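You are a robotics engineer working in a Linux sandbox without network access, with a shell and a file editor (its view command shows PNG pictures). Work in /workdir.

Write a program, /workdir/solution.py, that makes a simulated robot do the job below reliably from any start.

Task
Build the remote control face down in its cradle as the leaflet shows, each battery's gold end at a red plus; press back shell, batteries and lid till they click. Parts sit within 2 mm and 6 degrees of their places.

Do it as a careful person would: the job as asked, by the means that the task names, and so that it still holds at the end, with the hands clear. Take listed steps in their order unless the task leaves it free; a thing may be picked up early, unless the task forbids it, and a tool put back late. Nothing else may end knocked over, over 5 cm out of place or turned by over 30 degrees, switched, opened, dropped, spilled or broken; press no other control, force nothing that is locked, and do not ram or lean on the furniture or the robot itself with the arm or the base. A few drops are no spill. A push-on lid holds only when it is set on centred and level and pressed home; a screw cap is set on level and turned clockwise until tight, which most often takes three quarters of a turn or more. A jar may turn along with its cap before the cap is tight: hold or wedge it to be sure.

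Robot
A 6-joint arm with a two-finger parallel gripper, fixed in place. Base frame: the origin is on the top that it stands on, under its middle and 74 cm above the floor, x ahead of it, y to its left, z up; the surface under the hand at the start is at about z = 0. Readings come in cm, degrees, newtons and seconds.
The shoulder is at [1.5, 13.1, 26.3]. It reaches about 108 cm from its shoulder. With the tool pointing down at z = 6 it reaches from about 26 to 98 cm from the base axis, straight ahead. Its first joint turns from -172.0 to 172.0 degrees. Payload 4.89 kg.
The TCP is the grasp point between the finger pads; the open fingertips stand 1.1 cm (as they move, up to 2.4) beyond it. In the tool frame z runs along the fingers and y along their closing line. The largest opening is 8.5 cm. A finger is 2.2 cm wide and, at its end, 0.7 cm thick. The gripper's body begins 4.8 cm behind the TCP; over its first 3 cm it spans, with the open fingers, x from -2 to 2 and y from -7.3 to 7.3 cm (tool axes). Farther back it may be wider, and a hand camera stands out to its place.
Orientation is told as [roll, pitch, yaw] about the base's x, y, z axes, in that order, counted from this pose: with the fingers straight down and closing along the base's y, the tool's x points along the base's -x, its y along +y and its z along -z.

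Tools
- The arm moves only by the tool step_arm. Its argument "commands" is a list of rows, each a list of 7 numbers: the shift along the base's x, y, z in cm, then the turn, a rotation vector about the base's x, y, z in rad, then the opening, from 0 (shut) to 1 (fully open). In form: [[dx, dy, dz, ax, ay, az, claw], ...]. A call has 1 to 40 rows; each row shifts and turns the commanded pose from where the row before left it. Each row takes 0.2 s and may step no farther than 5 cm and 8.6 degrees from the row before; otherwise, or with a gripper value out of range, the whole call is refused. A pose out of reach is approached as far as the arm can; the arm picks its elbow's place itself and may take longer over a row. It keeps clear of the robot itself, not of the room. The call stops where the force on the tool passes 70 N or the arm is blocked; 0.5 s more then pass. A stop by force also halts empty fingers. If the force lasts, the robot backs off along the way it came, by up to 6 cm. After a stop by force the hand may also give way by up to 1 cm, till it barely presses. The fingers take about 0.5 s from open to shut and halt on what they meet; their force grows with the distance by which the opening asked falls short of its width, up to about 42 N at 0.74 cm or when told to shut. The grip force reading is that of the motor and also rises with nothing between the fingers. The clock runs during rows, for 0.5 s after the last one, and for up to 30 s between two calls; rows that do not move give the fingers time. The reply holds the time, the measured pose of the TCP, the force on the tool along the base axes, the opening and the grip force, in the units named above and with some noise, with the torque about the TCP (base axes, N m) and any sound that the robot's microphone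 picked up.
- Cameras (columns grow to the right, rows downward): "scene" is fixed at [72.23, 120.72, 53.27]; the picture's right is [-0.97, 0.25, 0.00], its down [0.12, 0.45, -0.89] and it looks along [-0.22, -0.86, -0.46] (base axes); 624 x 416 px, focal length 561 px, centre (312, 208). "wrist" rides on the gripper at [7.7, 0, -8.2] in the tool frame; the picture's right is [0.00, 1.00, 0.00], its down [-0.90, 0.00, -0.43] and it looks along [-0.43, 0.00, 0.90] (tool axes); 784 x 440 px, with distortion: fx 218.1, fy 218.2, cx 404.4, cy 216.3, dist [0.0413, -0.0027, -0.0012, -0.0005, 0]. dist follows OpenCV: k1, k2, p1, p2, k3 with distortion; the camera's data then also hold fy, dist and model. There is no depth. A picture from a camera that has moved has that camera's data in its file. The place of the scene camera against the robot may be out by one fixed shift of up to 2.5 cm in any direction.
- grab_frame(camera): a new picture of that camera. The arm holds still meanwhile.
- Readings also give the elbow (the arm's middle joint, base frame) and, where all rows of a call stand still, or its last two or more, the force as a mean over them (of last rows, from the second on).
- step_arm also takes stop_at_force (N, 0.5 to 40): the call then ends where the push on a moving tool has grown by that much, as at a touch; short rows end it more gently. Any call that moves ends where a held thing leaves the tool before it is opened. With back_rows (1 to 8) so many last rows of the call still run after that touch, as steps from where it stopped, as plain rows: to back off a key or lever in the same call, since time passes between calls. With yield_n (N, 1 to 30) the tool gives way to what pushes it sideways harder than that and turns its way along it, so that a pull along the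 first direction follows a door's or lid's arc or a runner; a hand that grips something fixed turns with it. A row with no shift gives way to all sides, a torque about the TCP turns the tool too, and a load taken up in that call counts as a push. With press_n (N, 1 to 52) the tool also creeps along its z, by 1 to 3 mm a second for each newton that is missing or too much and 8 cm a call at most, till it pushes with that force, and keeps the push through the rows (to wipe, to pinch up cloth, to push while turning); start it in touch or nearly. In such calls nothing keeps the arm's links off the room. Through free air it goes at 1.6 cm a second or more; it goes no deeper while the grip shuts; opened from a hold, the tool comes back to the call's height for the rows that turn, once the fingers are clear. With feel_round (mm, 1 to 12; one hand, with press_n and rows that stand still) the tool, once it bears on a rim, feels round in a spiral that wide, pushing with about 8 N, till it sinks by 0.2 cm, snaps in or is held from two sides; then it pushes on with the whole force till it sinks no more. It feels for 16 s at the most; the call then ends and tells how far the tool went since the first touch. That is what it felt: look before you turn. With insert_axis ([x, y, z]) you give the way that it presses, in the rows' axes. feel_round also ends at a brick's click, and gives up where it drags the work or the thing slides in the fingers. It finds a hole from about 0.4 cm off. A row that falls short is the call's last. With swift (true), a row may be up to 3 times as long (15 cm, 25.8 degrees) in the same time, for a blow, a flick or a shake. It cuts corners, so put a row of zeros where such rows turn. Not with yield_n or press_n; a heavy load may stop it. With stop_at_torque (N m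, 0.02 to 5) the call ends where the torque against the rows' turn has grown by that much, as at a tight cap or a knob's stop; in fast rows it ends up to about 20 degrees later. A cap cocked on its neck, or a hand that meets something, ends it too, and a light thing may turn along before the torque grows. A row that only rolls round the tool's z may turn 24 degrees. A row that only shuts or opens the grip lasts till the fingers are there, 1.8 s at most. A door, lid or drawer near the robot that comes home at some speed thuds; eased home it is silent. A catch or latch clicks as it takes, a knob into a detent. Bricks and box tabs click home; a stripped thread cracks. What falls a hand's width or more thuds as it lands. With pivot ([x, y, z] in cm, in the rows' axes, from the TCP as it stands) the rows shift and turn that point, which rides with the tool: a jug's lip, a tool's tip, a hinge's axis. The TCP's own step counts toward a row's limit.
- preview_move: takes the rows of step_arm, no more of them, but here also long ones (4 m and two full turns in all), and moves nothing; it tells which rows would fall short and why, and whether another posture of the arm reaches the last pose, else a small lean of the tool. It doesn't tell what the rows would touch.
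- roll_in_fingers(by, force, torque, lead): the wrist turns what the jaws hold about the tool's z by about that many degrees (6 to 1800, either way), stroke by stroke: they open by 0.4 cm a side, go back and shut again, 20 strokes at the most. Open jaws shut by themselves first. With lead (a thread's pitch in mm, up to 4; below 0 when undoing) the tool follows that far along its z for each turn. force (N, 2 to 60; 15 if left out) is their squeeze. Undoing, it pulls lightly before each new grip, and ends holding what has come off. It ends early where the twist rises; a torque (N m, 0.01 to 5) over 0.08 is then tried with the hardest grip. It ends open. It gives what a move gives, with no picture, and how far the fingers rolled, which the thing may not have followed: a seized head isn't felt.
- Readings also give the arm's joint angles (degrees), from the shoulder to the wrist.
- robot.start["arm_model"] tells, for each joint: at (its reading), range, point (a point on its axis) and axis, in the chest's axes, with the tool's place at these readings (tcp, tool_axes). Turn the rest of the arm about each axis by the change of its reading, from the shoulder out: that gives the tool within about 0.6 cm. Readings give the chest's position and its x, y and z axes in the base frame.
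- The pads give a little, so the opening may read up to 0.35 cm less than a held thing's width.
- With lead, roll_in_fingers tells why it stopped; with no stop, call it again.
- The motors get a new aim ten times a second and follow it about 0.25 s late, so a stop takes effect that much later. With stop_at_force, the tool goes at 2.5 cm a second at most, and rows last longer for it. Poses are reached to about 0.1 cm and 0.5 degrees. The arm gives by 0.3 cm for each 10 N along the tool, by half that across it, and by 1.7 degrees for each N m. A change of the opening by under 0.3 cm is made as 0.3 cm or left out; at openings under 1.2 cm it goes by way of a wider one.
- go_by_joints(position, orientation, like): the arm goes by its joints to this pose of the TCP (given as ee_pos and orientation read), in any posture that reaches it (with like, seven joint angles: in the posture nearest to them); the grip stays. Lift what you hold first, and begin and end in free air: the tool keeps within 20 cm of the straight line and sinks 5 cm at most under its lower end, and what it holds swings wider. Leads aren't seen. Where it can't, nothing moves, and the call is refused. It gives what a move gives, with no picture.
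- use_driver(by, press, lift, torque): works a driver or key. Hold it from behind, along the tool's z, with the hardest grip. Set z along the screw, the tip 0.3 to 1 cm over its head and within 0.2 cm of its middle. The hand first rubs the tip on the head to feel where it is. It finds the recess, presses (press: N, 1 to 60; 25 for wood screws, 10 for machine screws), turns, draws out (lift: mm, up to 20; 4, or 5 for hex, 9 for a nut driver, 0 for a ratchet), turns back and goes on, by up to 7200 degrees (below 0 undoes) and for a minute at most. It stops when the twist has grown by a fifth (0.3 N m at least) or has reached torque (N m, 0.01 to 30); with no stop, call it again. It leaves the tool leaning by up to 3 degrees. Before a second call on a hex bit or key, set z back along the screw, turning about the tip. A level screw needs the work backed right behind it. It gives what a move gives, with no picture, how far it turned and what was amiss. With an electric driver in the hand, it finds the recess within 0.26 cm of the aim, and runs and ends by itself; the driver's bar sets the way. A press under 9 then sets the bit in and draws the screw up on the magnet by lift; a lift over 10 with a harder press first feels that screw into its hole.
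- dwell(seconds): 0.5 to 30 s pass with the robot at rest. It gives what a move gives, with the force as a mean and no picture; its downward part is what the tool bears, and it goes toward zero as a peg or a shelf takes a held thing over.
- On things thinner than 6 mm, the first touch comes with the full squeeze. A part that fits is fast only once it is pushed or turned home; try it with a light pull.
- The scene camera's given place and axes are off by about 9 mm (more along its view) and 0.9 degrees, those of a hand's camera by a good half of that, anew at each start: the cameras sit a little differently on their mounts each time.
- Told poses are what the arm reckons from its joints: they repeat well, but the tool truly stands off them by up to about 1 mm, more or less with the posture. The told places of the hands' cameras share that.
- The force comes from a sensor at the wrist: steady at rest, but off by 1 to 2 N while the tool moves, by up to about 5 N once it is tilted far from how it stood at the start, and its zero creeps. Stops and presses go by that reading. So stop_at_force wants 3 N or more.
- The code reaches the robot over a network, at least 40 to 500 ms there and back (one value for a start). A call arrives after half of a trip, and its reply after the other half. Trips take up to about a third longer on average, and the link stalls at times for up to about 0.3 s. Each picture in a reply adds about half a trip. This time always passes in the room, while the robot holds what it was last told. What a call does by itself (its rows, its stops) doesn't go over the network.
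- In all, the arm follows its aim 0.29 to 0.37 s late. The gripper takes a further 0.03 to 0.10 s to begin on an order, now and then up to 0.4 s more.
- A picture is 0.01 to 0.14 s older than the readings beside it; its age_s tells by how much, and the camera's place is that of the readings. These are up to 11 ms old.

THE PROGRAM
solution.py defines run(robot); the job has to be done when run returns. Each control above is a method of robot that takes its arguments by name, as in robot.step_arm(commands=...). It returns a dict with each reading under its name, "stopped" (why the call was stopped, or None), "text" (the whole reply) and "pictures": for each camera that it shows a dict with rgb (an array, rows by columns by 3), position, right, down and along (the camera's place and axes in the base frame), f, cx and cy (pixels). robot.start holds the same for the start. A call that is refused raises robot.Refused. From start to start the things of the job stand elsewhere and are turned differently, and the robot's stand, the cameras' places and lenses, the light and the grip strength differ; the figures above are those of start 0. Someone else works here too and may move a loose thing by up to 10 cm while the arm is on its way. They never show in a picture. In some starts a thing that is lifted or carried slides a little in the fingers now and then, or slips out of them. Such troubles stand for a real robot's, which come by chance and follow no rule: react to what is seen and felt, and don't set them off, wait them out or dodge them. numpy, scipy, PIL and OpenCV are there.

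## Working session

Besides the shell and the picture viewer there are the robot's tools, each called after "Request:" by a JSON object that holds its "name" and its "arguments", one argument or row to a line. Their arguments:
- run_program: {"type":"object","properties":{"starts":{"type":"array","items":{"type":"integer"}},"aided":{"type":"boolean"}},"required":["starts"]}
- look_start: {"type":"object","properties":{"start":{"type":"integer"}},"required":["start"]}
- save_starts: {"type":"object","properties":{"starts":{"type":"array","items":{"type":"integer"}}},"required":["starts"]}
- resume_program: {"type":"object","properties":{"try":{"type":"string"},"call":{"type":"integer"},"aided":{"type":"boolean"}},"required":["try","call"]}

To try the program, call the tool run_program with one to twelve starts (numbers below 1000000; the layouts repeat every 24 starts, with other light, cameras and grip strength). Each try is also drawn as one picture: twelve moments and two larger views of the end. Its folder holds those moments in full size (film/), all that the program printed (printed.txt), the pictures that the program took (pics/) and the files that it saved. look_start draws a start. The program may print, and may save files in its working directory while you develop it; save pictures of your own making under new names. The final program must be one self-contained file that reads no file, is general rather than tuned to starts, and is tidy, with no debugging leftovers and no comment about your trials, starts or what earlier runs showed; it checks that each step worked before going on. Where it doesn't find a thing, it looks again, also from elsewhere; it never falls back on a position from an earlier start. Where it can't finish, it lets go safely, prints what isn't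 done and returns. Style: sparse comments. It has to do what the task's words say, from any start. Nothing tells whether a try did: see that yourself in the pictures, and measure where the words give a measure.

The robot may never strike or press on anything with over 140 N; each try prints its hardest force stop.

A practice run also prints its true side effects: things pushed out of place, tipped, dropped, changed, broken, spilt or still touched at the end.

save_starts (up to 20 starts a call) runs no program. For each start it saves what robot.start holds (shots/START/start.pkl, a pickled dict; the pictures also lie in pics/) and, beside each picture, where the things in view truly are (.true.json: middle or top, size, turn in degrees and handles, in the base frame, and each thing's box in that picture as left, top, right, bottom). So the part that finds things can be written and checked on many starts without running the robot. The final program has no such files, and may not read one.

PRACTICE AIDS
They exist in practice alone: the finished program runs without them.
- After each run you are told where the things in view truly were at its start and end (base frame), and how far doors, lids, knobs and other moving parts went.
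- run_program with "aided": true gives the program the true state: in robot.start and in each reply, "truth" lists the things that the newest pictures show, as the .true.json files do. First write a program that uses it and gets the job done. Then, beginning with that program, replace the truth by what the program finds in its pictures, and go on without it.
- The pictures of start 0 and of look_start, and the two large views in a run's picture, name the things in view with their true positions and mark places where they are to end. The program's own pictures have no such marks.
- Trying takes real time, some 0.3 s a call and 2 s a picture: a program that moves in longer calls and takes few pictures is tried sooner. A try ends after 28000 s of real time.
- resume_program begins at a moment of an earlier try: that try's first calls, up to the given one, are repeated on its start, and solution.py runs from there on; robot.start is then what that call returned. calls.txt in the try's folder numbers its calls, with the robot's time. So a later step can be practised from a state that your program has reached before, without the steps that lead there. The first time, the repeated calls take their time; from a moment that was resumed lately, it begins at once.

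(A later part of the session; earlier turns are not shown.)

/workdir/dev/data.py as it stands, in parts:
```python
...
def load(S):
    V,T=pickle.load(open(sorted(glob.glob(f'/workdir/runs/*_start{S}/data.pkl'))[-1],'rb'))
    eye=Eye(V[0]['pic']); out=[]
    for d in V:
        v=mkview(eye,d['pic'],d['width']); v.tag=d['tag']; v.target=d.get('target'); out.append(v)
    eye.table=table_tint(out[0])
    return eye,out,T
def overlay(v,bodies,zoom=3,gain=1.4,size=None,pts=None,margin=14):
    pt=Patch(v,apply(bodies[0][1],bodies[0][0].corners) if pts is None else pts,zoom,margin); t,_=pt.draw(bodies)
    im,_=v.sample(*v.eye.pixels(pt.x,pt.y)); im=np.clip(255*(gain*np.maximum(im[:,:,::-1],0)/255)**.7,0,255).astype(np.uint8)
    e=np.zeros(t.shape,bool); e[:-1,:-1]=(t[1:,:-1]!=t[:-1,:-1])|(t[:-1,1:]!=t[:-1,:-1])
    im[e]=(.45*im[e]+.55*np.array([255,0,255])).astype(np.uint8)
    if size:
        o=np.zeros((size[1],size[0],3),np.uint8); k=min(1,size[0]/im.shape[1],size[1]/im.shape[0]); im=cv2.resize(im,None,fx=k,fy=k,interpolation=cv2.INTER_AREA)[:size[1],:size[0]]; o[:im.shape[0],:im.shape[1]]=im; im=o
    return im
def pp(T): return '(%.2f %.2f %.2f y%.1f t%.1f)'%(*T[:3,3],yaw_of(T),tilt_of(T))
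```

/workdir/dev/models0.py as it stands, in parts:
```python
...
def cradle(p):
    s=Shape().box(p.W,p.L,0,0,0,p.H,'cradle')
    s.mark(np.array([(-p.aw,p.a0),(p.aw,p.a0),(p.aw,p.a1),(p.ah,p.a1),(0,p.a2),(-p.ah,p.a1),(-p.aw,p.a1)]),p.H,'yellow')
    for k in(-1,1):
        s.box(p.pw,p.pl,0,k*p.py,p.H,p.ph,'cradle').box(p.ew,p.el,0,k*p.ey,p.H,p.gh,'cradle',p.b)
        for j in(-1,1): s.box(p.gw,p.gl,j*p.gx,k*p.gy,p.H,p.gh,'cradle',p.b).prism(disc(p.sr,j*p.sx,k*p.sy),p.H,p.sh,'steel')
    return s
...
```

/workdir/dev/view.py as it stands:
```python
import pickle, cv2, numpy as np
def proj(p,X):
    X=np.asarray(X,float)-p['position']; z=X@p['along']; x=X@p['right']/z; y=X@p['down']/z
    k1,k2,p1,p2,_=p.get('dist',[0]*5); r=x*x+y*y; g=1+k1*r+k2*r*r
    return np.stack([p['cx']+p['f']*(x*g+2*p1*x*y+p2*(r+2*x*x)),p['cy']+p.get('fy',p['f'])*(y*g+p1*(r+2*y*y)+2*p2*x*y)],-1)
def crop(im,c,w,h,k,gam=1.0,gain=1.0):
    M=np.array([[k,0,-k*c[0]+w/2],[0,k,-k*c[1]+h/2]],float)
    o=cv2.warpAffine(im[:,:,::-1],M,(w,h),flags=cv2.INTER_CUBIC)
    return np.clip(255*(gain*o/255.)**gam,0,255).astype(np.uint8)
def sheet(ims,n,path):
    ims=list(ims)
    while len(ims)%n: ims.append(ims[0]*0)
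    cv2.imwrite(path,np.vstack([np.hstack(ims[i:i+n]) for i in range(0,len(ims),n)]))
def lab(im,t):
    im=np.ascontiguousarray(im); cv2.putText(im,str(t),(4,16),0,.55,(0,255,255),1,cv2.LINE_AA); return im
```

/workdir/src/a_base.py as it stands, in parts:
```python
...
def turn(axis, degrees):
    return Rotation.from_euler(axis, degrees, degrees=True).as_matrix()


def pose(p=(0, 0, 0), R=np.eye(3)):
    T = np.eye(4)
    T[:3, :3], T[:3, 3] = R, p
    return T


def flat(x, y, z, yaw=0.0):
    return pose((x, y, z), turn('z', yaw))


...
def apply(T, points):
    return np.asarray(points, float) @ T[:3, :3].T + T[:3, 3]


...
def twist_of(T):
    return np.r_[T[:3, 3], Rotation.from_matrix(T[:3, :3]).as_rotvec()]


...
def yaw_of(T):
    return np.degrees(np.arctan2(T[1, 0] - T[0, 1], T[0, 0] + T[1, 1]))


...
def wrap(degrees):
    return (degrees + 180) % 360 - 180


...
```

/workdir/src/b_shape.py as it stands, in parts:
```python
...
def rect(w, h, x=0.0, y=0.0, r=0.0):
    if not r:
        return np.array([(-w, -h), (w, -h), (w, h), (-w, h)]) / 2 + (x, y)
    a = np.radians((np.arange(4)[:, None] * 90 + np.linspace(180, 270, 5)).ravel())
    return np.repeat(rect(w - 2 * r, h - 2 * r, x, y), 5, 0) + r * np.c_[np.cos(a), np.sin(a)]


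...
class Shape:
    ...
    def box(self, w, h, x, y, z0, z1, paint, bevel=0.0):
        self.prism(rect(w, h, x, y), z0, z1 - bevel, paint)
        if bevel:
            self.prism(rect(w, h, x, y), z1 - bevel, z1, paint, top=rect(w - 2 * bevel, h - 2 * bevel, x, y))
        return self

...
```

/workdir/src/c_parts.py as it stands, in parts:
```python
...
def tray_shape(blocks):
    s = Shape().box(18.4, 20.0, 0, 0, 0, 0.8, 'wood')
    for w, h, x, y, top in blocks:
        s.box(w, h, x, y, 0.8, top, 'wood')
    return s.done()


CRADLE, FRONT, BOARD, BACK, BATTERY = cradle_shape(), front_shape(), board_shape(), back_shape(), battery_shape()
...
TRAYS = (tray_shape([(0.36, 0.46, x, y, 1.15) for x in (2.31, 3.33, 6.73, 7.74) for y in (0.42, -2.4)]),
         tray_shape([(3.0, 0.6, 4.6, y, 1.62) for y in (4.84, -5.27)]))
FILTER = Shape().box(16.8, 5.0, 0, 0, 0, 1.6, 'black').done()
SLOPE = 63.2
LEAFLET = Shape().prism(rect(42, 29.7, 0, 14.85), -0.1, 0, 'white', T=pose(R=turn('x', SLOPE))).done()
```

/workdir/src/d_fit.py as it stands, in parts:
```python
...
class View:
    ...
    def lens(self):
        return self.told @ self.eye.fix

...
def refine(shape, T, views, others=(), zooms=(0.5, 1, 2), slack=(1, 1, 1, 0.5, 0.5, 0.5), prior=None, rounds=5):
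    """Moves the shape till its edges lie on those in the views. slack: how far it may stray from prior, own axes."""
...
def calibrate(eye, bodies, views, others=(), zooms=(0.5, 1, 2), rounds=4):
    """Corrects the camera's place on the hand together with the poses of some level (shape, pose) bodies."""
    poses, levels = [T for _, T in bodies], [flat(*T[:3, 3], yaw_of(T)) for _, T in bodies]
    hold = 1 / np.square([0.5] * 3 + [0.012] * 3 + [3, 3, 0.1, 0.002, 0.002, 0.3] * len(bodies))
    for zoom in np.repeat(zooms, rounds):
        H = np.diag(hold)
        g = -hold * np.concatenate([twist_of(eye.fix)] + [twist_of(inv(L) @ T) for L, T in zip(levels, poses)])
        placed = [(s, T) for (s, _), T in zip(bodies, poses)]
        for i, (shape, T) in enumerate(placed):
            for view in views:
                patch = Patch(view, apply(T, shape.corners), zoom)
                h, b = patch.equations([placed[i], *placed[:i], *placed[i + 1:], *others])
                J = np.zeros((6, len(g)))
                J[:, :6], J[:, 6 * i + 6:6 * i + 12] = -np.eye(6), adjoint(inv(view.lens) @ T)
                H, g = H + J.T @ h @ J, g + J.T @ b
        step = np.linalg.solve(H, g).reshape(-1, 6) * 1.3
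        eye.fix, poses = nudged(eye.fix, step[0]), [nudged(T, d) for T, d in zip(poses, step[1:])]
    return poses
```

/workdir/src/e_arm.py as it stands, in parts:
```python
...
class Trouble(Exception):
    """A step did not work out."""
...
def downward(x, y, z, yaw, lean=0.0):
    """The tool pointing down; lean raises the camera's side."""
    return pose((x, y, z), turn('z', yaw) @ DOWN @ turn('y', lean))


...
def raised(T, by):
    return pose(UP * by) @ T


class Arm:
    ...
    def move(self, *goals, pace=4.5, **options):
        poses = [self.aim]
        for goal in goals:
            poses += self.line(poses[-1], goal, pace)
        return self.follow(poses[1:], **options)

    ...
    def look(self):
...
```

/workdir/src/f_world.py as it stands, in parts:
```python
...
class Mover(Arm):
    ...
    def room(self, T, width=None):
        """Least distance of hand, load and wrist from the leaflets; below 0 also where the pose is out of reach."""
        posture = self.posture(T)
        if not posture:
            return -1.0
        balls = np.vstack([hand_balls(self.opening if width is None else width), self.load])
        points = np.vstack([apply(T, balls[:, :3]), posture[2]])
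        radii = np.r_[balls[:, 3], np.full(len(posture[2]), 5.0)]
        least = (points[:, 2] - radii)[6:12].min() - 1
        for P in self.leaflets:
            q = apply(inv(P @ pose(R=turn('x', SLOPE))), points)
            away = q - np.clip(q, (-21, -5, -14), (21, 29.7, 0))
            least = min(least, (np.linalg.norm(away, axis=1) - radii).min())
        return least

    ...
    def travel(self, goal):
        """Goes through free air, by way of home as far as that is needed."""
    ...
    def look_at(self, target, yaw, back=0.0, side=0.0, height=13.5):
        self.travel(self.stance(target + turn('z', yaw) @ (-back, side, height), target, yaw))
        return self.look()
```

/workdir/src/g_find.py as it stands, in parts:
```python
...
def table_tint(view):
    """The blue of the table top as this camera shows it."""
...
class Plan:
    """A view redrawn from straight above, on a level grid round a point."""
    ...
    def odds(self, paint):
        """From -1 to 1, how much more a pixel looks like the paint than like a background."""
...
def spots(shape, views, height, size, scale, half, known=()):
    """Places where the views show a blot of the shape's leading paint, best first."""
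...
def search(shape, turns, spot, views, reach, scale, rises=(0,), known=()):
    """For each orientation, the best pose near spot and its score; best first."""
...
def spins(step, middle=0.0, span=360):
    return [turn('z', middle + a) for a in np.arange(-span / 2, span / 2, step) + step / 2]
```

```bash
cd /workdir; cat >> src/g_find.py <<'E'


def leaflet_feet(views, middle, yaw):
    """Poses of the leaflets near a place, told by the straight white edge that each stands on."""
    scale = 2
    plans = [Plan(view, np.r_[middle[:2], 0], 90, scale) for view in views]
    seen = [p.valid * (np.hypot(*(p.points - v.lens[:3, 3]).T[:2]).T < 1.3 * v.lens[2, 3]) for p, v in zip(plans, views)]
    blue = sum(s * np.clip(p.tint[..., 1] / 0.12 - 1, -1, 1) for p, s in zip(plans, seen)) / np.maximum(sum(seen), 1)
    white = sum(s * p.odds('white') for p, s in zip(plans, seen)) / np.maximum(sum(seen), 1)
    steps = np.arange(-26 * scale, 26 * scale + 1) / scale
    grid = np.stack(np.meshgrid(steps, -steps), -1)
    angles, scores = yaw + np.arange(-30, 31, 2), []
    for angle in angles:
        x, y = (grid @ turn('z', angle)[:2, :2]).transpose(2, 0, 1)
        sheet, before = (np.abs(x) < 21) & (y > 0) & (y < 1.6), (np.abs(x) < 21) & (y < 0) & (y > -1.6)
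        beside = (np.abs(np.abs(x) - 23) < 2) & (y > 0) & (y < 1.6)
        scores.append(cv2.filter2D(white, -1, 0.4 * (sheet / sheet.sum() - before / before.sum()))
                      - cv2.filter2D(blue, -1, 0.2 * beside / beside.sum()))
    scores, points, found = np.array(scores), plans[0].points, []
    while scores.max() > 0.45 and len(found) < 4:
        k, i, j = np.unravel_index(scores.argmax(), scores.shape)
        found.append(flat(*points[i, j], angles[k])); print(round(scores.max(),2),end=' ')  # dev
        scores[:, np.linalg.norm(points - points[i, j], axis=2) < 38] = 0
    return found
E
cat > /tmp/s.py <<'E'
import sys; sys.path[:0]=['/workdir/dev']
from data import *
ims=[]
for S in range(5):
    eye,V,T=load(S); t0=time.time(); print(S,[pp(flat(*t['centre'][:2],0,t['yaw'])@pose((0,-9.65,0))) for t in T if 'leaflet' in t['name']])
    L=leaflet_feet(V[:2],np.array([55,10,0]),-135 if S!=1 else -175); print([pp(l) for l in L],time.time()-t0)
    for v in V[:2]: ims.append(overlay(v,[(LEAFLET,l) for l in L],.8,1,(660,380),apply(v.lens,[(-3,-2,1),(3,2,1)]),0))
sheet(ims[:6]+ims[7:10],3,'/workdir/tmp/a.png')
E
OMP_NUM_THREADS=1 python /tmp/s.py
```

```text
0 ['(69.10 18.17 0.00 y-129.0 t0.0)', '(27.28 -24.48 0.00 y-135.0 t0.0)']
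0.84 0.67 ['(68.50 18.50 0.00 y-129.0 t0.0)', '(27.50 -23.50 0.00 y-135.0 t0.0)'] 0.39507102966308594
1 ['(52.94 -38.09 0.00 y175.0 t0.0)']
0.82 ['(54.50 -38.00 0.00 y175.0 t0.0)'] 0.3536875247955322
2 ['(63.33 -2.29 0.00 y-144.0 t0.0)', '(27.28 -38.68 0.00 y-135.0 t0.0)']
0.77 0.75 ['(63.50 -2.00 0.00 y-145.0 t0.0)', '(26.50 -38.50 0.00 y-135.0 t0.0)'] 0.3710615634918213
3 ['(30.88 -35.08 0.00 y-135.0 t0.0)', '(73.69 6.61 0.00 y-127.0 t0.0)', '(74.20 6.74 0.00 y-128.0 t0.0)']
0.77 0.71 ['(74.50 7.50 0.00 y-127.0 t0.0)', '(29.50 -36.50 0.00 y-135.0 t0.0)'] 0.3982679843902588
4 ['(30.88 -35.08 0.00 y-135.0 t0.0)']
0.8 0.73 ['(75.50 11.00 0.00 y-119.0 t0.0)', '(27.50 -37.00 0.00 y-135.0 t0.0)'] 0.36370038986206055
```

View /workdir/tmp/a.png

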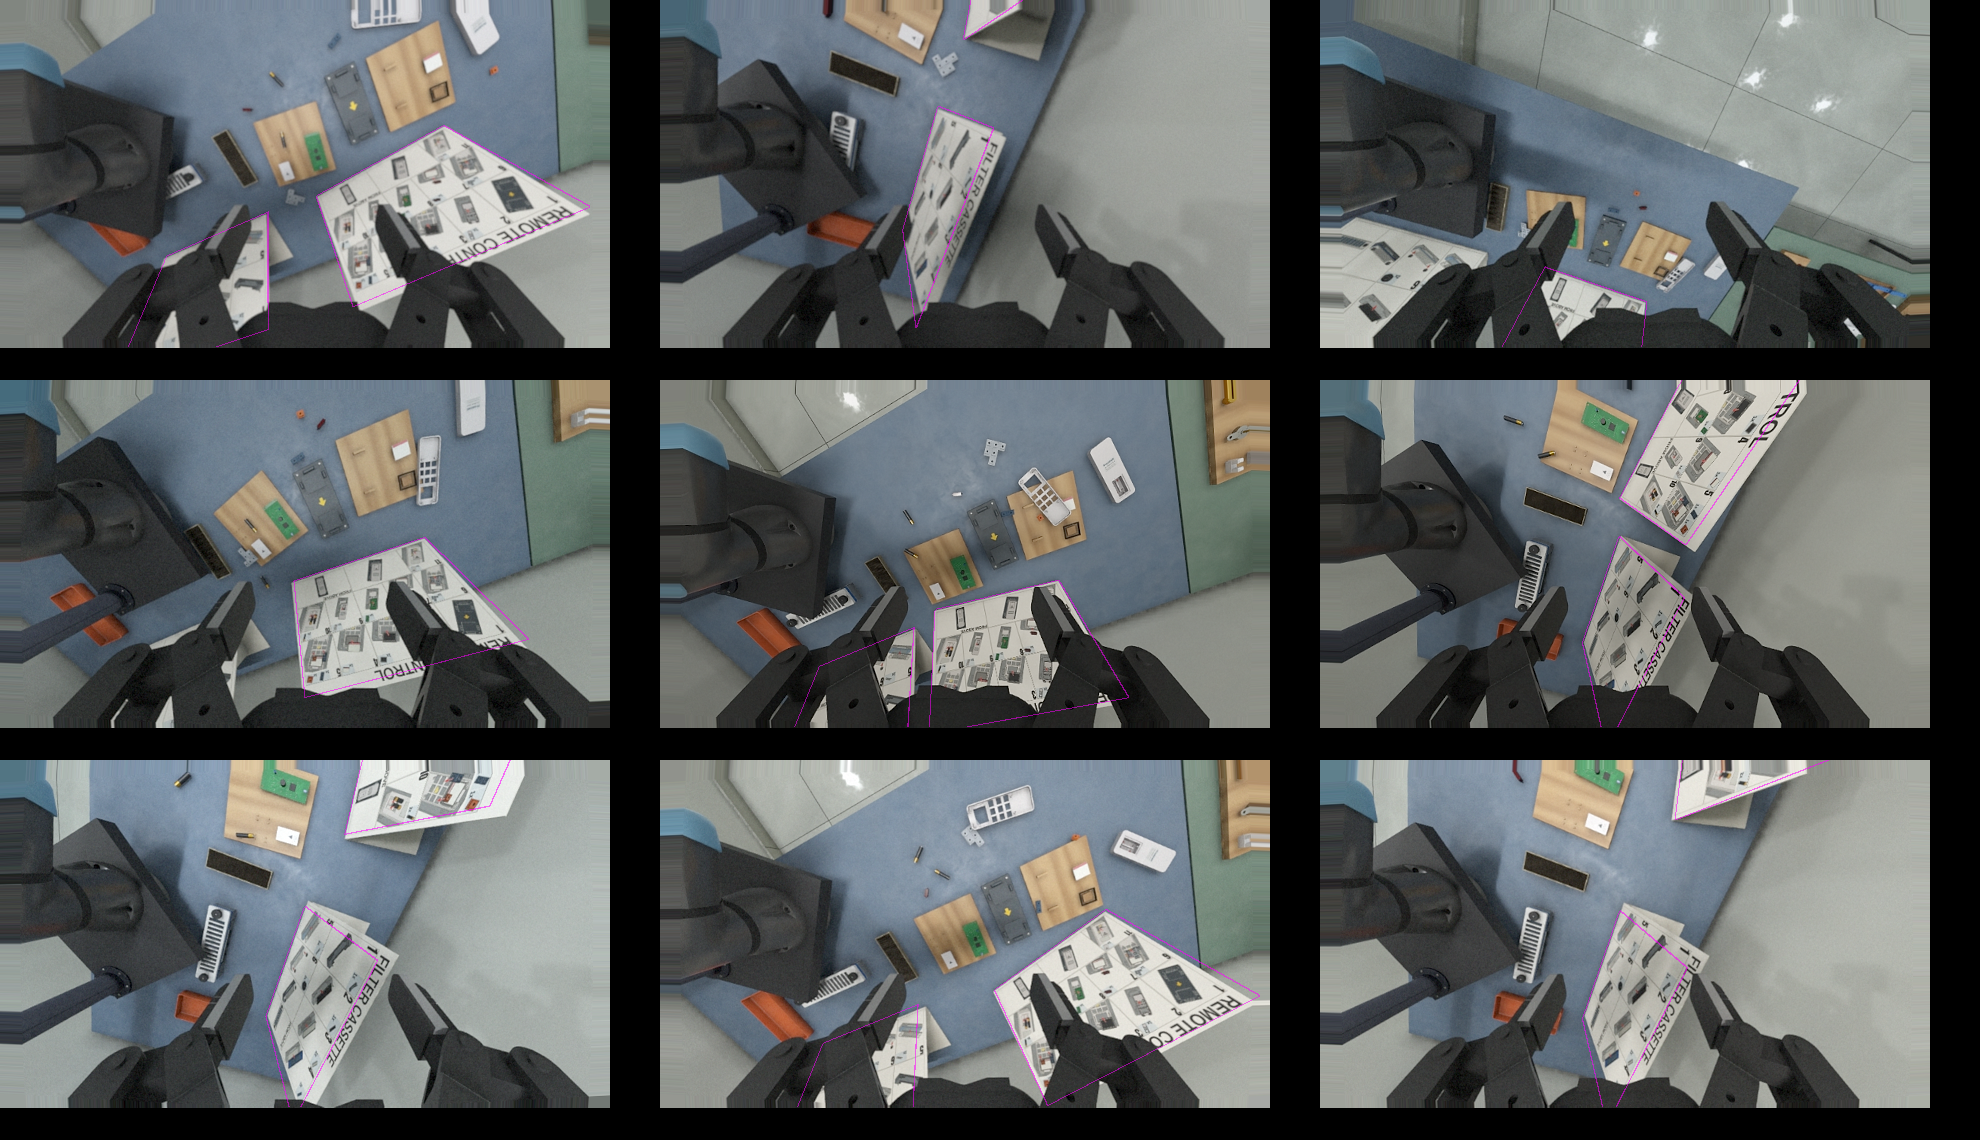

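```bash
cd /workdir; sed -i "s/^SLOPE = 63.2/SLOPE = 55.0/; s/rect(42, 29.7, 0, 14.85)/rect(42, 32.4, 0, 16.2)/" src/c_parts.py; sed -i "s/(21, 29.7, 0)/(21, 32.4, 0)/" src/f_world.py; sed -i "s/angles\[k\])); print.*/angles[k]))/" src/g_find.py
cat > src/h_station.py <<'E'
from g_find import *  # dev


# ---------------------------------------------------------------- the station

class Station(Mover):
    """Finds the fixed things, and sets the camera right against them."""

    def __init__(self, robot):
        super().__init__(robot)
        self.cradle, self.trays, self.survey = None, [], []

    @property
    def fixtures(self):
        return [(CRADLE, self.cradle), *zip(TRAYS, self.trays)]

    def find_trays(self):
        self.move(raised(self.aim, 42 - self.aim[2, 3]))
        views, seen = [], []
        for bearing in (20, -25, 0, 55, -60):
            self.travel(downward(*turn('z', bearing) @ (52, 0, 42), bearing - 90, 8))
            views.append(self.look())
            if self.eye.table is None:
                self.eye.table = table_tint(views[0])
            for spot in spots(TRAYS[1], views[-1:], 0.8, 6, 1.5, 60)[:4]:
                seen.append(search(TRAYS[1], spins(3, 0, 180), spot, views[-1:], 5, 2.5)[0])
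            pairs = [(a + b, A, B) for a, A in seen for b, B in seen
                     if min(a, b) > 0.45 and 26 < gap(A, B)[0] < 46 and np.hypot(*B[:2, 3]) < 95
                     and np.hypot(*A[:2, 3]) < np.hypot(*B[:2, 3])]
            if len(views) < 2 or not pairs:
                continue
            pair = max(pairs, key=lambda p: p[0])[1:]
            for A, B in (pair, pair[::-1]):
                x, y, _ = A[:3, 3] - B[:3, 3]
                yaw = np.degrees(np.arctan2(y, x))
                self.cradle = flat(*(A[:2, 3] + B[:2, 3]) / 2, 0, yaw)
                self.trays = [flat(*T[:2, 3], 0, yaw + wrap(2 * (yaw_of(T) - yaw)) / 2) for T in (A, B)]
                self.leaflets = leaflet_feet(views, self.cradle[:3, 3], yaw)
                if any(np.linalg.norm((inv(self.cradle) @ L)[:2, 3] - (0, 16)) < 12 for L in self.leaflets):
                    return views
        raise Trouble('the parts boards and the leaflet are not to be seen')

    def find_station(self):
        overviews = self.find_trays()
        middle, yaw = apply(self.cradle, (0, 0, 1.2)), yaw_of(self.cradle)
        self.home = apply(self.cradle, (0, -10, 32))
        views = [self.look_at(middle, yaw + 90, 3, 0, 24)]
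        score, self.cradle = search(CRADLE, spins(2, yaw, 30), middle, views, 4, 5)[0]
        if score < 0.15:
            raise Trouble('the cradle is not to be seen')
        self.trays = [search(s, spins(1, yaw_of(T), 10), apply(T, s.middle), views, 2, 4)[0][1]
                      for s, T in zip(TRAYS, self.trays)]
        middle, yaw = apply(self.cradle, (0, 0, 1.2)), yaw_of(self.cradle)
        views += [self.look_at(middle, yaw + spin, back, 0, height)
                  for spin, back, height in ((0, 1, 16), (0, 10, 12), (180, 10, 12), (180, 1, 16))]
        self.cradle, *self.trays = calibrate(self.eye, self.fixtures, views, zooms=(0.2, 0.4, 0.8))
        self.close_views = views
        self.survey = [views[0]] + [self.look_at(apply(self.cradle, (x, y, 0)), yaw + 90, 3, 0, 26)
                                    for x, y in ((-26, 8), (-26, -16), (0, -18), (0, 10), (24, 8), (24, -16))]
        self.leaflets = leaflet_feet(overviews + self.survey, middle, yaw)
E
cat > dev/collect.py <<'E'
import sys; sys.path[:0]=['/workdir/src']
from h_station import *
import pickle
np.set_printoptions(precision=2,suppress=True,linewidth=200)
def collect(robot):
    V=[]; truth={}
    def note(r):
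        for t in r['truth']: truth[t['name'],tuple(np.round(t['centre'][:2]))]=t
    class R:
        start=robot.start
        def __getattr__(s,k): return getattr(robot,k)
        def grab_frame(s,**k):
            r=robot.grab_frame(**k); note(r); n=len(V)
            V.append(dict(tag=s.tag or 'station',pic=r['pictures']['wrist'],width=a.width,target=s.target)); return r
        tag=None; target=None
    r=R(); a=Station(r); note(robot.start)
    try:
        a.find_station(); C=a.cradle; yaw=yaw_of(C)
        names=('front shell','display frame','display','key mat','temperature rocker','power key','infrared window','circuit board','back shell','black battery','battery lid')
        parts=[t for t in truth.values() if t['name'] in names]
        parts.sort(key=lambda t:apply(inv(C),t['centre'])[0],reverse=True)
        for t in parts:
            c=np.array(t['centre']); big='shell' in t['name']; r.tag=t['name']; r.target=c
            for b,s in ((2.5,-5.5),(2.5,5.5),(9,0)):
                try: a.look_at(c,yaw+90,b,s,15 if big else 12.5)
                except Trouble as e: print(t['name'],c,e)
    finally:
        pickle.dump((V,list(truth.values())),open('data.pkl','wb'))
        pickle.dump(dict(fix=a.eye.fix,cradle=a.cradle,trays=a.trays,leaflets=a.leaflets),open('station.pkl','wb'))
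E
cat > /tmp/s.py <<'E'
import sys; sys.path[:0]=['/workdir/dev']
from data import *
for S,tr in ((0,[flat(44.7,14.8,0,-142),flat(67.9,41.4,0,-135)]),(3,[flat(46.7,3.8,0,-130),flat(71.9,32.9,0,-133)])):
    eye,V,T=load(S); t0=time.time(); mid=(tr[0][:3,3]+tr[1][:3,3])/2+(0,0,1.2)
    f=search(CRADLE,spins(2,-132,30),mid,V[2:3],4,5); print(f[0][0],pp(f[0][1]),search(CRADLE,spins(2,48,30),mid,V[2:3],4,5)[0][0])
    P=calibrate(eye,[(CRADLE,f[0][1]),*zip(TRAYS,tr)],V[2:7],zooms=(.2,.4,.8)); print(twist_of(eye.fix)*[1,1,1,57.3,57.3,57.3],[pp(p) for p in P],time.time()-t0)
    P=calibrate(eye,[(CRADLE,P[0])],V[2:7],zooms=(1.5,)); print(twist_of(eye.fix)*[1,1,1,57.3,57.3,57.3],[pp(p) for p in P],time.time()-t0)
    L=leaflet_feet(V[:3]+V[7:13],mid,-132); print([pp(l) for l in L])
    l=refine(LEAFLET,L[0],V[:2]+V[7:13],zooms=(.15,.3,.6),slack=(2,2,.1,.2,.01,.1)); print(twist_of(inv(L[0])@l)*[1,1,1,57.3,57.3,57.3])
E
OMP_NUM_THREADS=1 python /tmp/s.py
```

```text
0.58652663 (55.50 30.50 0.11 y-134.0 t0.0) 0.5587165
[ 0.06  0.24 -0.05 -0.05  0.23  0.3 ] ['(55.83 30.51 -0.08 y-135.1 t0.2)', '(44.75 14.85 -0.20 y-142.5 t0.2)', '(68.01 41.41 -0.18 y-135.1 t0.1)'] 2.080333709716797
[ 0.09  0.17 -0.04 -0.23  0.14  0.4 ] ['(55.84 30.50 -0.10 y-135.2 t0.1)'] 2.6662650108337402
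['(69.30 18.60 0.00 y-130.0 t0.0)', '(29.80 -21.90 0.00 y-136.0 t0.0)', '(63.80 59.60 0.00 y-156.0 t0.0)']
[0.43 0.12 0.42 4.92 0.05 0.9 ]
0.55498445 (59.50 20.15 0.11 y-134.0 t0.0) 0.5273724
[-0.43 -0.07  0.9   0.44  0.17 -0.23] ['(59.35 19.87 -0.06 y-134.7 t0.1)', '(46.75 3.74 -0.21 y-129.4 t0.3)', '(71.85 33.05 -0.18 y-132.5 t0.1)'] 1.6615960597991943
[-0.42 -0.11  0.9   0.3   0.1  -0.21] ['(59.35 19.87 -0.07 y-134.7 t0.0)'] 2.3349194526672363
['(72.80 6.35 0.00 y-126.0 t0.0)', '(30.80 -35.15 0.00 y-136.0 t0.0)', '(11.80 -68.15 0.00 y-102.0 t0.0)']
[-0.71 -0.09  0.38  5.33  0.02  0.34]
```

```bash
cd /workdir; python - <<'E'
import re
def sub(f,a,b):
    s=open(f).read(); assert a in s,(f,a); open(f,'w').write(s.replace(a,b))
sub('src/c_parts.py','SLOPE = 55.0','SLOPE = 60.0'); sub('src/c_parts.py','rect(42, 32.4, 0, 16.2)','rect(42, 30.6, 0, 15.3)'); sub('src/f_world.py','(21, 32.4, 0)','(22, 30.6, 0)'); sub('src/f_world.py','(-21, -5, -14)','(-22, -5, -14)')
sub('src/c_parts.py',"box(18.4, 20.0, 0, 0, 0, 0.8, 'wood')","box(18.4, 20.0, 0, 0, 0, 0.74, 'wood')"); sub('src/c_parts.py',"s.box(w, h, x, y, 0.8, top, 'wood')","s.box(w, h, x, y, 0.74, top, 'wood')")
sub('src/d_fit.py',"[0.5] * 3 + [0.012] * 3","[0.4, 0.4, 0.7] + [0.012] * 3")
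sub('src/g_find.py',"    while scores.max() > 0.45 and","    scores[:, (points - middle) @ turn('z', yaw)[:, 1] < 6] = 0\n    while scores.max() > 0.45 and")
E
```

```text
(no output)
```

Request:
{"name": "run_program", "arguments": {
  "starts": [25,26,28,30,35,37,42,43],
  "aided": true
}}

```text
start 25: the program ran to its end; ended at 140 s after 99 calls; force stops 0; side effects: none; picture: runs/012_start25/film.png
truly, at the start (base frame, cm): front shell middle [79.0, -22.9, 1.2], turned 162.0 degrees; display frame middle [73.2, -22.5, 1.7], turned 173.0 degrees; display middle [73.8, -15.0, 1.7], turned 178.0 degrees; key mat middle [23.9, -22.4, 0.9], turned 14.0 degrees; temperature rocker middle [49.7, -5.6, 0.4], turned -84.0 degrees; power key middle [54.6, 2.7, 0.4], turned -95.0 degrees; infrared window middle [58.3, -1.3, 0.6], turned -159.0 degrees; circuit board middle [38.8, -17.5, 2.1], turned -170.0 degrees; back shell middle [92.0, -10.8, 0.8], turned 171.0 degrees; black battery middle [30.2, -15.3, 1.5], turned -168.0 degrees; black battery middle [24.5, -32.4, 0.5], turned -178.0 degrees; battery lid middle [29.5, -22.4, 1.7], turned -168.0 degrees; remote control leaflet middle [52.1, -47.7, 13.3], turned 175.0 degrees; parts board middle [33.1, -15.6, 0.8], turned -168.0 degrees
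truly, at the end (base frame, cm): front shell middle [79.0, -22.9, 1.2], turned 162.0 degrees; display frame middle [73.2, -22.5, 1.7], turned 173.0 degrees; display middle [73.8, -15.0, 1.7], turned 178.0 degrees; key mat middle [23.9, -22.4, 0.9], turned 14.0 degrees; temperature rocker middle [49.7, -5.6, 0.4], turned -84.0 degrees; power key middle [54.6, 2.7, 0.4], turned -95.0 degrees; infrared window middle [58.3, -1.3, 0.6], turned -159.0 degrees; circuit board middle [38.8, -17.5, 2.1], turned -170.0 degrees; back shell middle [92.0, -10.8, 0.8], turned 171.0 degrees; black battery middle [30.2, -15.3, 1.5], turned -168.0 degrees; black battery middle [24.5, -32.4, 0.5], turned -178.0 degrees; battery lid middle [29.5, -22.4, 1.7], turned -168.0 degrees; brass thumb nut middle [112.7, -10.9, 2.2], turned -180.0 degrees; crank middle [112.8, -4.2, 3.8], turned 180.0 degrees; parts block middle [115.3, -14.9, 1.4], turned -180.0 degrees; swing motor middle [115.3, -19.4, 2.0], turned 180.0 degrees

start 26: the program ran to its end; ended at 114 s after 99 calls; force stops 0; side effects: none; picture: runs/012_start26/film.png
truly, at the start (base frame, cm): front shell middle [64.5, 31.0, 2.0], turned 64.0 degrees; display frame middle [75.9, 25.7, 1.7], turned -142.0 degrees; display middle [71.0, 31.3, 1.8], turned -137.0 degrees; key mat middle [47.7, 36.6, 0.4], turned -173.0 degrees; temperature rocker middle [56.9, 23.9, 0.9], turned 124.0 degrees; power key middle [65.9, 25.9, 1.2], turned 57.0 degrees; infrared window middle [41.9, 23.8, 0.6], turned 24.0 degrees; circuit board middle [51.0, 2.7, 2.1], turned -140.0 degrees; back shell middle [78.5, 42.9, 0.8], turned 58.0 degrees; black battery middle [30.8, 13.1, 0.5], turned -132.0 degrees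; black battery middle [34.3, 3.1, 1.3], turned -103.0 degrees; battery lid middle [45.3, -6.2, 1.7], turned -138.0 degrees; parts board middle [68.4, 26.4, 0.8], turned -139.0 degrees; parts board middle [45.1, 1.4, 0.8], turned -138.0 degrees; remote control leaflet middle [69.0, -10.1, 13.3], turned -144.0 degrees
truly, at the end (base frame, cm): front shell middle [64.5, 31.0, 2.0], turned 64.0 degrees; display frame middle [75.9, 25.7, 1.7], turned -142.0 degrees; display middle [71.0, 31.3, 1.8], turned -137.0 degrees; key mat middle [47.7, 36.6, 0.4], turned -173.0 degrees; temperature rocker middle [56.9, 23.9, 0.9], turned 124.0 degrees; power key middle [65.9, 25.9, 1.2], turned 57.0 degrees; infrared window middle [41.9, 23.8, 0.6], turned 24.0 degrees; back shell middle [78.5, 42.9, 0.8], turned 58.0 degrees; black battery middle [30.8, 13.1, 0.5], turned -132.0 degrees; black battery middle [34.3, 3.1, 1.3], turned -103.0 degrees; parts board middle [68.4, 26.4, 0.8], turned -139.0 degrees; louvre bracket middle [105.5, 54.0, 2.3], turned -135.0 degrees; swing motor middle [102.3, 60.7, 2.0], turned -135.0 degrees; parts block middle [99.1, 63.9, 1.4], turned -135.0 degrees; louvre bracket middle [109.0, 57.6, 2.3], turned -135.0 degrees

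start 28: the program ran to its end; ended at 121 s after 99 calls; force stops 0; side effects: none; picture: runs/012_start28/film.png
truly, at the start (base frame, cm): front shell middle [47.6, 42.9, 1.1], turned 128.0 degrees; display frame middle [78.8, 31.5, 1.7], turned -138.0 degrees; display middle [73.5, 36.8, 1.7], turned -133.0 degrees; key mat middle [43.7, 35.3, 0.4], turned -121.0 degrees; temperature rocker middle [67.1, 24.3, 1.2], turned 33.0 degrees; power key middle [68.3, 43.8, 0.8], turned -105.0 degrees; infrared window middle [35.8, 17.0, 0.6], turned -83.0 degrees; circuit board middle [53.5, 9.0, 2.1], turned -138.0 degrees; back shell middle [86.9, 46.8, 0.8], turned -89.0 degrees; black battery middle [38.6, 23.2, 0.5], turned 82.0 degrees; black battery middle [31.1, 25.8, 0.5], turned 171.0 degrees; battery lid middle [48.1, -0.1, 1.7], turned -136.0 degrees; remote control leaflet middle [84.4, 6.7, 13.3], turned -120.0 degrees; parts board middle [47.7, 7.6, 0.8], turned -136.0 degrees; parts board middle [71.2, 31.7, 0.8], turned -135.0 degrees
truly, at the end (base frame, cm): front shell middle [47.6, 42.9, 1.1], turned 128.0 degrees; display frame middle [78.8, 31.5, 1.7], turned -138.0 degrees; display middle [73.5, 36.8, 1.7], turned -133.0 degrees; key mat middle [43.7, 35.3, 0.4], turned -121.0 degrees; temperature rocker middle [67.1, 24.3, 1.2], turned 33.0 degrees; power key middle [68.3, 43.8, 0.8], turned -105.0 degrees; infrared window middle [35.8, 17.0, 0.6], turned -83.0 degrees; circuit board middle [53.5, 9.0, 2.1], turned -138.0 degrees; back shell middle [86.9, 46.8, 0.8], turned -89.0 degrees; black battery middle [38.6, 23.2, 0.5], turned 82.0 degrees; black battery middle [31.1, 25.8, 0.5], turned 171.0 degrees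; battery lid middle [48.1, -0.1, 1.7], turned -136.0 degrees; parts board middle [71.2, 31.7, 0.8], turned -135.0 degrees; louvre bracket middle [109.0, 57.6, 2.3], turned -135.0 degrees; swing motor middle [105.9, 64.3, 2.0], turned -135.0 degrees; parts block middle [102.7, 67.5, 1.4], turned -135.0 degrees

start 30: the program crashed; ended at 23 s after 11 calls; force stops 0; side effects: none; picture: runs/012_start30/film.png
truly, at the start (base frame, cm): front shell middle [79.4, 51.9, 2.2], turned -159.0 degrees; display frame middle [75.2, 35.1, 1.7], turned -138.0 degrees; display middle [69.9, 40.4, 1.7], turned -133.0 degrees; key mat middle [23.4, 26.1, 0.4], turned 71.0 degrees; temperature rocker middle [51.6, 38.9, 0.4], turned -84.0 degrees; power key middle [54.3, 54.2, 0.4], turned 20.0 degrees; infrared window middle [39.1, 30.4, 0.6], turned -89.0 degrees; circuit board middle [49.7, 13.0, 2.1], turned -137.0 degrees; back shell middle [84.7, 45.8, 0.8], turned -126.0 degrees; black battery middle [39.2, 8.9, 1.3], turned 141.0 degrees; black battery middle [35.3, 1.0, 0.5], turned -124.0 degrees; battery lid middle [44.5, 3.9, 1.7], turned -135.0 degrees; parts board middle [43.9, 11.5, 0.8], turned -135.0 degrees; parts board middle [67.7, 35.3, 0.8], turned -135.0 degrees
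truly, at the end (base frame, cm): front shell middle [79.4, 51.9, 2.2], turned -159.0 degrees; display frame middle [75.2, 35.1, 1.7], turned -138.0 degrees; display middle [69.9, 40.4, 1.7], turned -133.0 degrees; key mat middle [23.4, 26.1, 0.4], turned 71.0 degrees; temperature rocker middle [51.6, 38.9, 0.4], turned -84.0 degrees; power key middle [54.3, 54.2, 0.4], turned 20.0 degrees; infrared window middle [39.1, 30.4, 0.6], turned -89.0 degrees; circuit board middle [49.7, 13.0, 2.1], turned -137.0 degrees; back shell middle [84.7, 45.8, 0.8], turned -126.0 degrees; black battery middle [39.2, 8.9, 1.3], turned 141.0 degrees; black battery middle [35.3, 1.0, 0.5], turned -124.0 degrees; battery lid middle [44.5, 3.9, 1.7], turned -135.0 degrees; filter cassette leaflet middle [34.1, -38.4, 13.3], turned -135.0 degrees
Traceback (most recent call last):
  File "solution.py", line 3, in run
    def run(robot): collect(robot)
                    ~~~~~~~^^^^^^^
  File "/workdir/dev/collect.py", line 18, in collect
    a.find_station(); C=a.cradle; yaw=yaw_of(C)
    ~~~~~~~~~~~~~~^^
  File "/workdir/src/h_station.py", line 44, in find_station
    overviews = self.find_trays()
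  File "/workdir/src/h_station.py", line 41, in find_trays
    raise Trouble('the parts boards and the leaflet are not to be seen')
e_arm.Trouble: the parts boards and the leaflet are not to be seen

start 35: the program ran to its end; ended at 116 s after 99 calls; force stops 0; side effects: none; picture: runs/012_start35/film.png
truly, at the start (base frame, cm): front shell middle [75.4, 54.0, 2.2], turned -56.0 degrees; display frame middle [76.4, 32.7, 1.7], turned -135.0 degrees; display middle [70.8, 37.7, 1.7], turned -130.0 degrees; key mat middle [41.9, 17.1, 1.2], turned -136.0 degrees; temperature rocker middle [62.8, 43.5, 0.4], turned 136.0 degrees; power key middle [84.8, 44.7, 0.4], turned 14.0 degrees; infrared window middle [47.8, -5.6, 0.6], turned -3.0 degrees; circuit board middle [48.7, 10.1, 2.1], turned -138.0 degrees; back shell middle [69.3, 55.6, 0.8], turned -101.0 degrees; black battery middle [44.1, 28.0, 0.5], turned -168.0 degrees; black battery middle [22.8, 17.1, 0.5], turned 149.0 degrees; battery lid middle [43.4, 1.0, 1.7], turned -136.0 degrees; parts board middle [42.9, 8.6, 0.8], turned -136.0 degrees; clogged filter middle [29.3, -1.7, 0.8], turned -45.0 degrees
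truly, at the end (base frame, cm): front shell middle [75.4, 54.0, 2.2], turned -56.0 degrees; display frame middle [76.4, 32.7, 1.7], turned -135.0 degrees; display middle [70.8, 37.7, 1.7], turned -130.0 degrees; key mat middle [41.9, 17.1, 1.2], turned -136.0 degrees; temperature rocker middle [62.8, 43.5, 0.4], turned 136.0 degrees; power key middle [84.8, 44.7, 0.4], turned 14.0 degrees; infrared window middle [47.8, -5.6, 0.6], turned -3.0 degrees; circuit board middle [48.7, 10.1, 2.1], turned -138.0 degrees; back shell middle [69.3, 55.6, 0.8], turned -101.0 degrees; black battery middle [44.1, 28.0, 0.5], turned -168.0 degrees; black battery middle [22.8, 17.1, 0.5], turned 149.0 degrees; battery lid middle [43.4, 1.0, 1.7], turned -136.0 degrees; parts board middle [68.8, 32.5, 0.8], turned -132.0 degrees; brass thumb nut middle [94.5, 72.0, 2.2], turned -135.0 degrees; parts block middle [99.2, 71.0, 1.4], turned -135.0 degrees; swing motor middle [102.3, 67.8, 2.0], turned -135.0 degrees

start 37: the program ran to its end; ended at 117 s after 99 calls; force stops 0; side effects: none; picture: runs/012_start37/film.png
truly, at the start (base frame, cm): front shell middle [60.0, 25.2, 2.1], turned 39.0 degrees; display frame middle [75.2, 25.5, 1.7], turned -140.0 degrees; display middle [70.1, 31.0, 1.7], turned -135.0 degrees; key mat middle [38.9, 25.4, 0.4], turned 172.0 degrees; temperature rocker middle [79.8, 22.7, 0.7], turned 135.0 degrees; power key middle [61.8, 41.3, 0.4], turned 31.0 degrees; infrared window middle [42.4, 0.0, 1.4], turned -79.0 degrees; circuit board middle [55.3, 2.8, 2.1], turned -135.0 degrees; back shell middle [75.9, 46.0, 0.8], turned 10.0 degrees; black battery middle [34.1, 15.8, 0.5], turned 141.0 degrees; black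 battery middle [44.7, -15.3, 0.5], turned -75.0 degrees; battery lid middle [50.4, -6.5, 1.7], turned -133.0 degrees; parts board middle [49.6, 1.2, 0.8], turned -133.0 degrees; parts board middle [67.7, 26.0, 0.8], turned -137.0 degrees
truly, at the end (base frame, cm): front shell middle [60.0, 25.2, 2.1], turned 39.0 degrees; display frame middle [75.2, 25.5, 1.7], turned -140.0 degrees; display middle [70.1, 31.0, 1.7], turned -135.0 degrees; key mat middle [38.9, 25.4, 0.4], turned 172.0 degrees; temperature rocker middle [79.8, 22.7, 0.7], turned 135.0 degrees; power key middle [61.8, 41.3, 0.4], turned 31.0 degrees; circuit board middle [55.3, 2.8, 2.1], turned -135.0 degrees; back shell middle [75.9, 46.0, 0.8], turned 10.0 degrees; black battery middle [34.1, 15.8, 0.5], turned 141.0 degrees; battery lid middle [50.4, -6.5, 1.7], turned -133.0 degrees; parts board middle [67.7, 26.0, 0.8], turned -137.0 degrees; brass thumb nut middle [94.5, 64.9, 2.2], turned -135.0 degrees; parts block middle [99.1, 63.9, 1.4], turned -135.0 degrees; louvre bracket middle [105.5, 54.0, 2.3], turned -135.0 degrees; swing motor middle [102.3, 60.7, 2.0], turned -135.0 degrees; louvre bracket middle [109.0, 57.6, 2.3], turned -135.0 degrees

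start 42: the program ran to its end; ended at 107 s after 99 calls; force stops 0; side effects: none; picture: runs/012_start42/film.png
truly, at the start (base frame, cm): front shell middle [56.4, 29.9, 1.6], turned 84.0 degrees; display frame middle [71.7, 24.5, 1.7], turned -138.0 degrees; display middle [66.4, 29.8, 1.7], turned -133.0 degrees; key mat middle [40.4, 25.2, 0.4], turned -17.0 degrees; temperature rocker middle [59.2, 39.6, 0.4], turned -6.0 degrees; power key middle [72.0, 44.6, 0.4], turned -175.0 degrees; infrared window middle [27.1, 19.2, 0.4], turned -103.0 degrees; circuit board middle [38.0, 9.4, 2.1], turned -122.0 degrees; back shell middle [84.1, 37.3, 0.8], turned -79.0 degrees; black battery middle [38.1, 3.1, 1.3], turned -96.0 degrees; black battery middle [38.1, -14.5, 0.5], turned -176.0 degrees; battery lid middle [35.4, -0.8, 1.7], turned -120.0 degrees; parts board middle [64.1, 24.7, 0.8], turned -135.0 degrees; parts board middle [32.8, 6.4, 0.8], turned -120.0 degrees
truly, at the end (base frame, cm): front shell middle [56.4, 29.9, 1.6], turned 84.0 degrees; display frame middle [71.7, 24.5, 1.7], turned -138.0 degrees; display middle [66.4, 29.8, 1.7], turned -133.0 degrees; key mat middle [40.4, 25.2, 0.4], turned -17.0 degrees; temperature rocker middle [59.2, 39.6, 0.4], turned -6.0 degrees; power key middle [72.0, 44.6, 0.4], turned -175.0 degrees; infrared window middle [27.1, 19.2, 0.4], turned -103.0 degrees; circuit board middle [38.0, 9.4, 2.1], turned -122.0 degrees; back shell middle [84.1, 37.3, 0.8], turned -79.0 degrees; black battery middle [38.1, 3.1, 1.3], turned -96.0 degrees; black battery middle [38.1, -14.5, 0.5], turned -176.0 degrees; battery lid middle [35.4, -0.8, 1.7], turned -120.0 degrees; louvre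 bracket middle [102.0, 50.5, 2.3], turned -135.0 degrees; parts board middle [64.1, 24.7, 0.8], turned -135.0 degrees; swing motor middle [98.8, 57.2, 2.0], turned -135.0 degrees; parts block middle [95.6, 60.4, 1.4], turned -135.0 degrees

start 43: the program crashed; ended at 22 s after 11 calls; force stops 0; side effects: none; picture: runs/012_start43/film.png
truly, at the start (base frame, cm): front shell middle [73.1, 42.6, 0.6], turned 128.0 degrees; display frame middle [70.6, 25.3, 1.7], turned -136.0 degrees; display middle [65.1, 30.5, 1.7], turned -131.0 degrees; key mat middle [42.9, 34.5, 0.4], turned 141.0 degrees; temperature rocker middle [49.3, 24.4, 0.7], turned -136.0 degrees; power key middle [60.7, 24.6, 1.2], turned 125.0 degrees; infrared window middle [38.4, 20.2, 0.6], turned -101.0 degrees; circuit board middle [46.1, 2.4, 2.1], turned -137.0 degrees; back shell middle [83.2, 27.9, 0.8], turned -139.0 degrees; black battery middle [30.5, -7.4, 0.5], turned -138.0 degrees; black battery middle [27.3, 15.0, 0.5], turned -173.0 degrees; battery lid middle [40.9, -6.7, 1.7], turned -135.0 degrees
truly, at the end (base frame, cm): front shell middle [73.1, 42.6, 0.6], turned 128.0 degrees; display frame middle [70.6, 25.3, 1.7], turned -136.0 degrees; display middle [65.1, 30.5, 1.7], turned -131.0 degrees; key mat middle [42.9, 34.5, 0.4], turned 141.0 degrees; temperature rocker middle [49.3, 24.4, 0.7], turned -136.0 degrees; power key middle [60.7, 24.6, 1.2], turned 125.0 degrees; infrared window middle [38.4, 20.2, 0.6], turned -101.0 degrees; circuit board middle [46.1, 2.4, 2.1], turned -137.0 degrees; back shell middle [83.2, 27.9, 0.8], turned -139.0 degrees; black battery middle [30.5, -7.4, 0.5], turned -138.0 degrees; black battery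 middle [27.3, 15.0, 0.5], turned -173.0 degrees; battery lid middle [40.9, -6.7, 1.7], turned -135.0 degrees; filter cassette leaflet middle [30.6, -49.0, 13.3], turned -135.0 degrees
Traceback (most recent call last):
  File "solution.py", line 3, in run
    def run(robot): collect(robot)
                    ~~~~~~~^^^^^^^
  File "/workdir/dev/collect.py", line 18, in collect
    a.find_station(); C=a.cradle; yaw=yaw_of(C)
    ~~~~~~~~~~~~~~^^
  File "/workdir/src/h_station.py", line 44, in find_station
    overviews = self.find_trays()
  File "/workdir/src/h_station.py", line 41, in find_trays
    raise Trouble('the parts boards and the leaflet are not to be seen')
e_arm.Trouble: the parts boards and the leaflet are not to be seen
```

```bash
cd /workdir
cat > /tmp/s.py <<'E'
import sys; sys.path[:0]=['/workdir/dev']
from data import *
ims=[]
for S in (30,43):
    eye,V,T=load(S); print(S,eye.table)
    for v in V:
        sp=spots(TRAYS[1],[v],.8,6,1.5,60)
        for p in sp[:3]:
            f=search(TRAYS[1],spins(4,0,180),p,[v],5,2.5); print('   ',round(f[0][0],2),pp(f[0][1]),end='')
        print()
    print([pp(l) for l in leaflet_feet(V,np.array([55,20,0]),-135)])
    ims+=[v.rgb[:,:,::-1] for v in V[:2]]
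sheet(ims,2,'/workdir/tmp/a.png')
E
OMP_NUM_THREADS=1 python /tmp/s.py
```

```text
30 [ 4.64 -0.29  0.  ]
    0.89 (67.47 36.09 -0.01 y44.0 t0.0)    0.73 (44.00 12.23 -0.01 y44.0 t0.0)    0.22 (-5.60 -39.51 -0.01 y40.0 t0.0)
    0.45 (44.09 11.96 -0.01 y44.0 t0.0)    0.11 (-10.31 -35.77 -0.01 y52.0 t0.0)
    0.71 (44.18 12.09 -0.01 y44.0 t0.0)    0.26 (-7.15 -38.58 -0.01 y48.0 t0.0)    0.04 (71.91 31.29 -0.01 y44.0 t0.0)
    0.68 (67.76 36.26 -0.01 y44.0 t0.0)    0.52 (44.16 12.26 -0.01 y44.0 t0.0)    0.35 (92.56 74.40 -0.01 y-44.0 t0.0)
    0.11 (-3.98 -41.27 -0.01 y48.0 t0.0)
['(57.00 4.50 0.00 y-127.0 t0.0)', '(26.50 -32.50 0.00 y-135.0 t0.0)']
43 [ 4.71 -0.41  0.03]
    0.88 (62.85 24.86 -0.01 y48.0 t0.0)    0.71 (40.59 0.59 -0.01 y44.0 t0.0)    0.32 (101.12 59.26 -0.01 y44.0 t0.0)
    0.7 (40.08 0.16 -0.01 y44.0 t0.0)
    0.73 (40.33 0.32 -0.01 y44.0 t0.0)    0.68 (62.59 24.72 -0.01 y48.0 t0.0)
    0.89 (63.19 25.24 -0.01 y48.0 t0.0)    0.22 (88.39 62.31 -0.01 y-44.0 t0.0)
    0.24 (-5.38 -46.00 -0.01 y44.0 t0.0)    0.12 (36.22 2.14 -0.01 y56.0 t0.0)
['(23.00 -42.50 0.00 y-135.0 t0.0)', '(57.00 -9.00 0.00 y-127.0 t0.0)']
```

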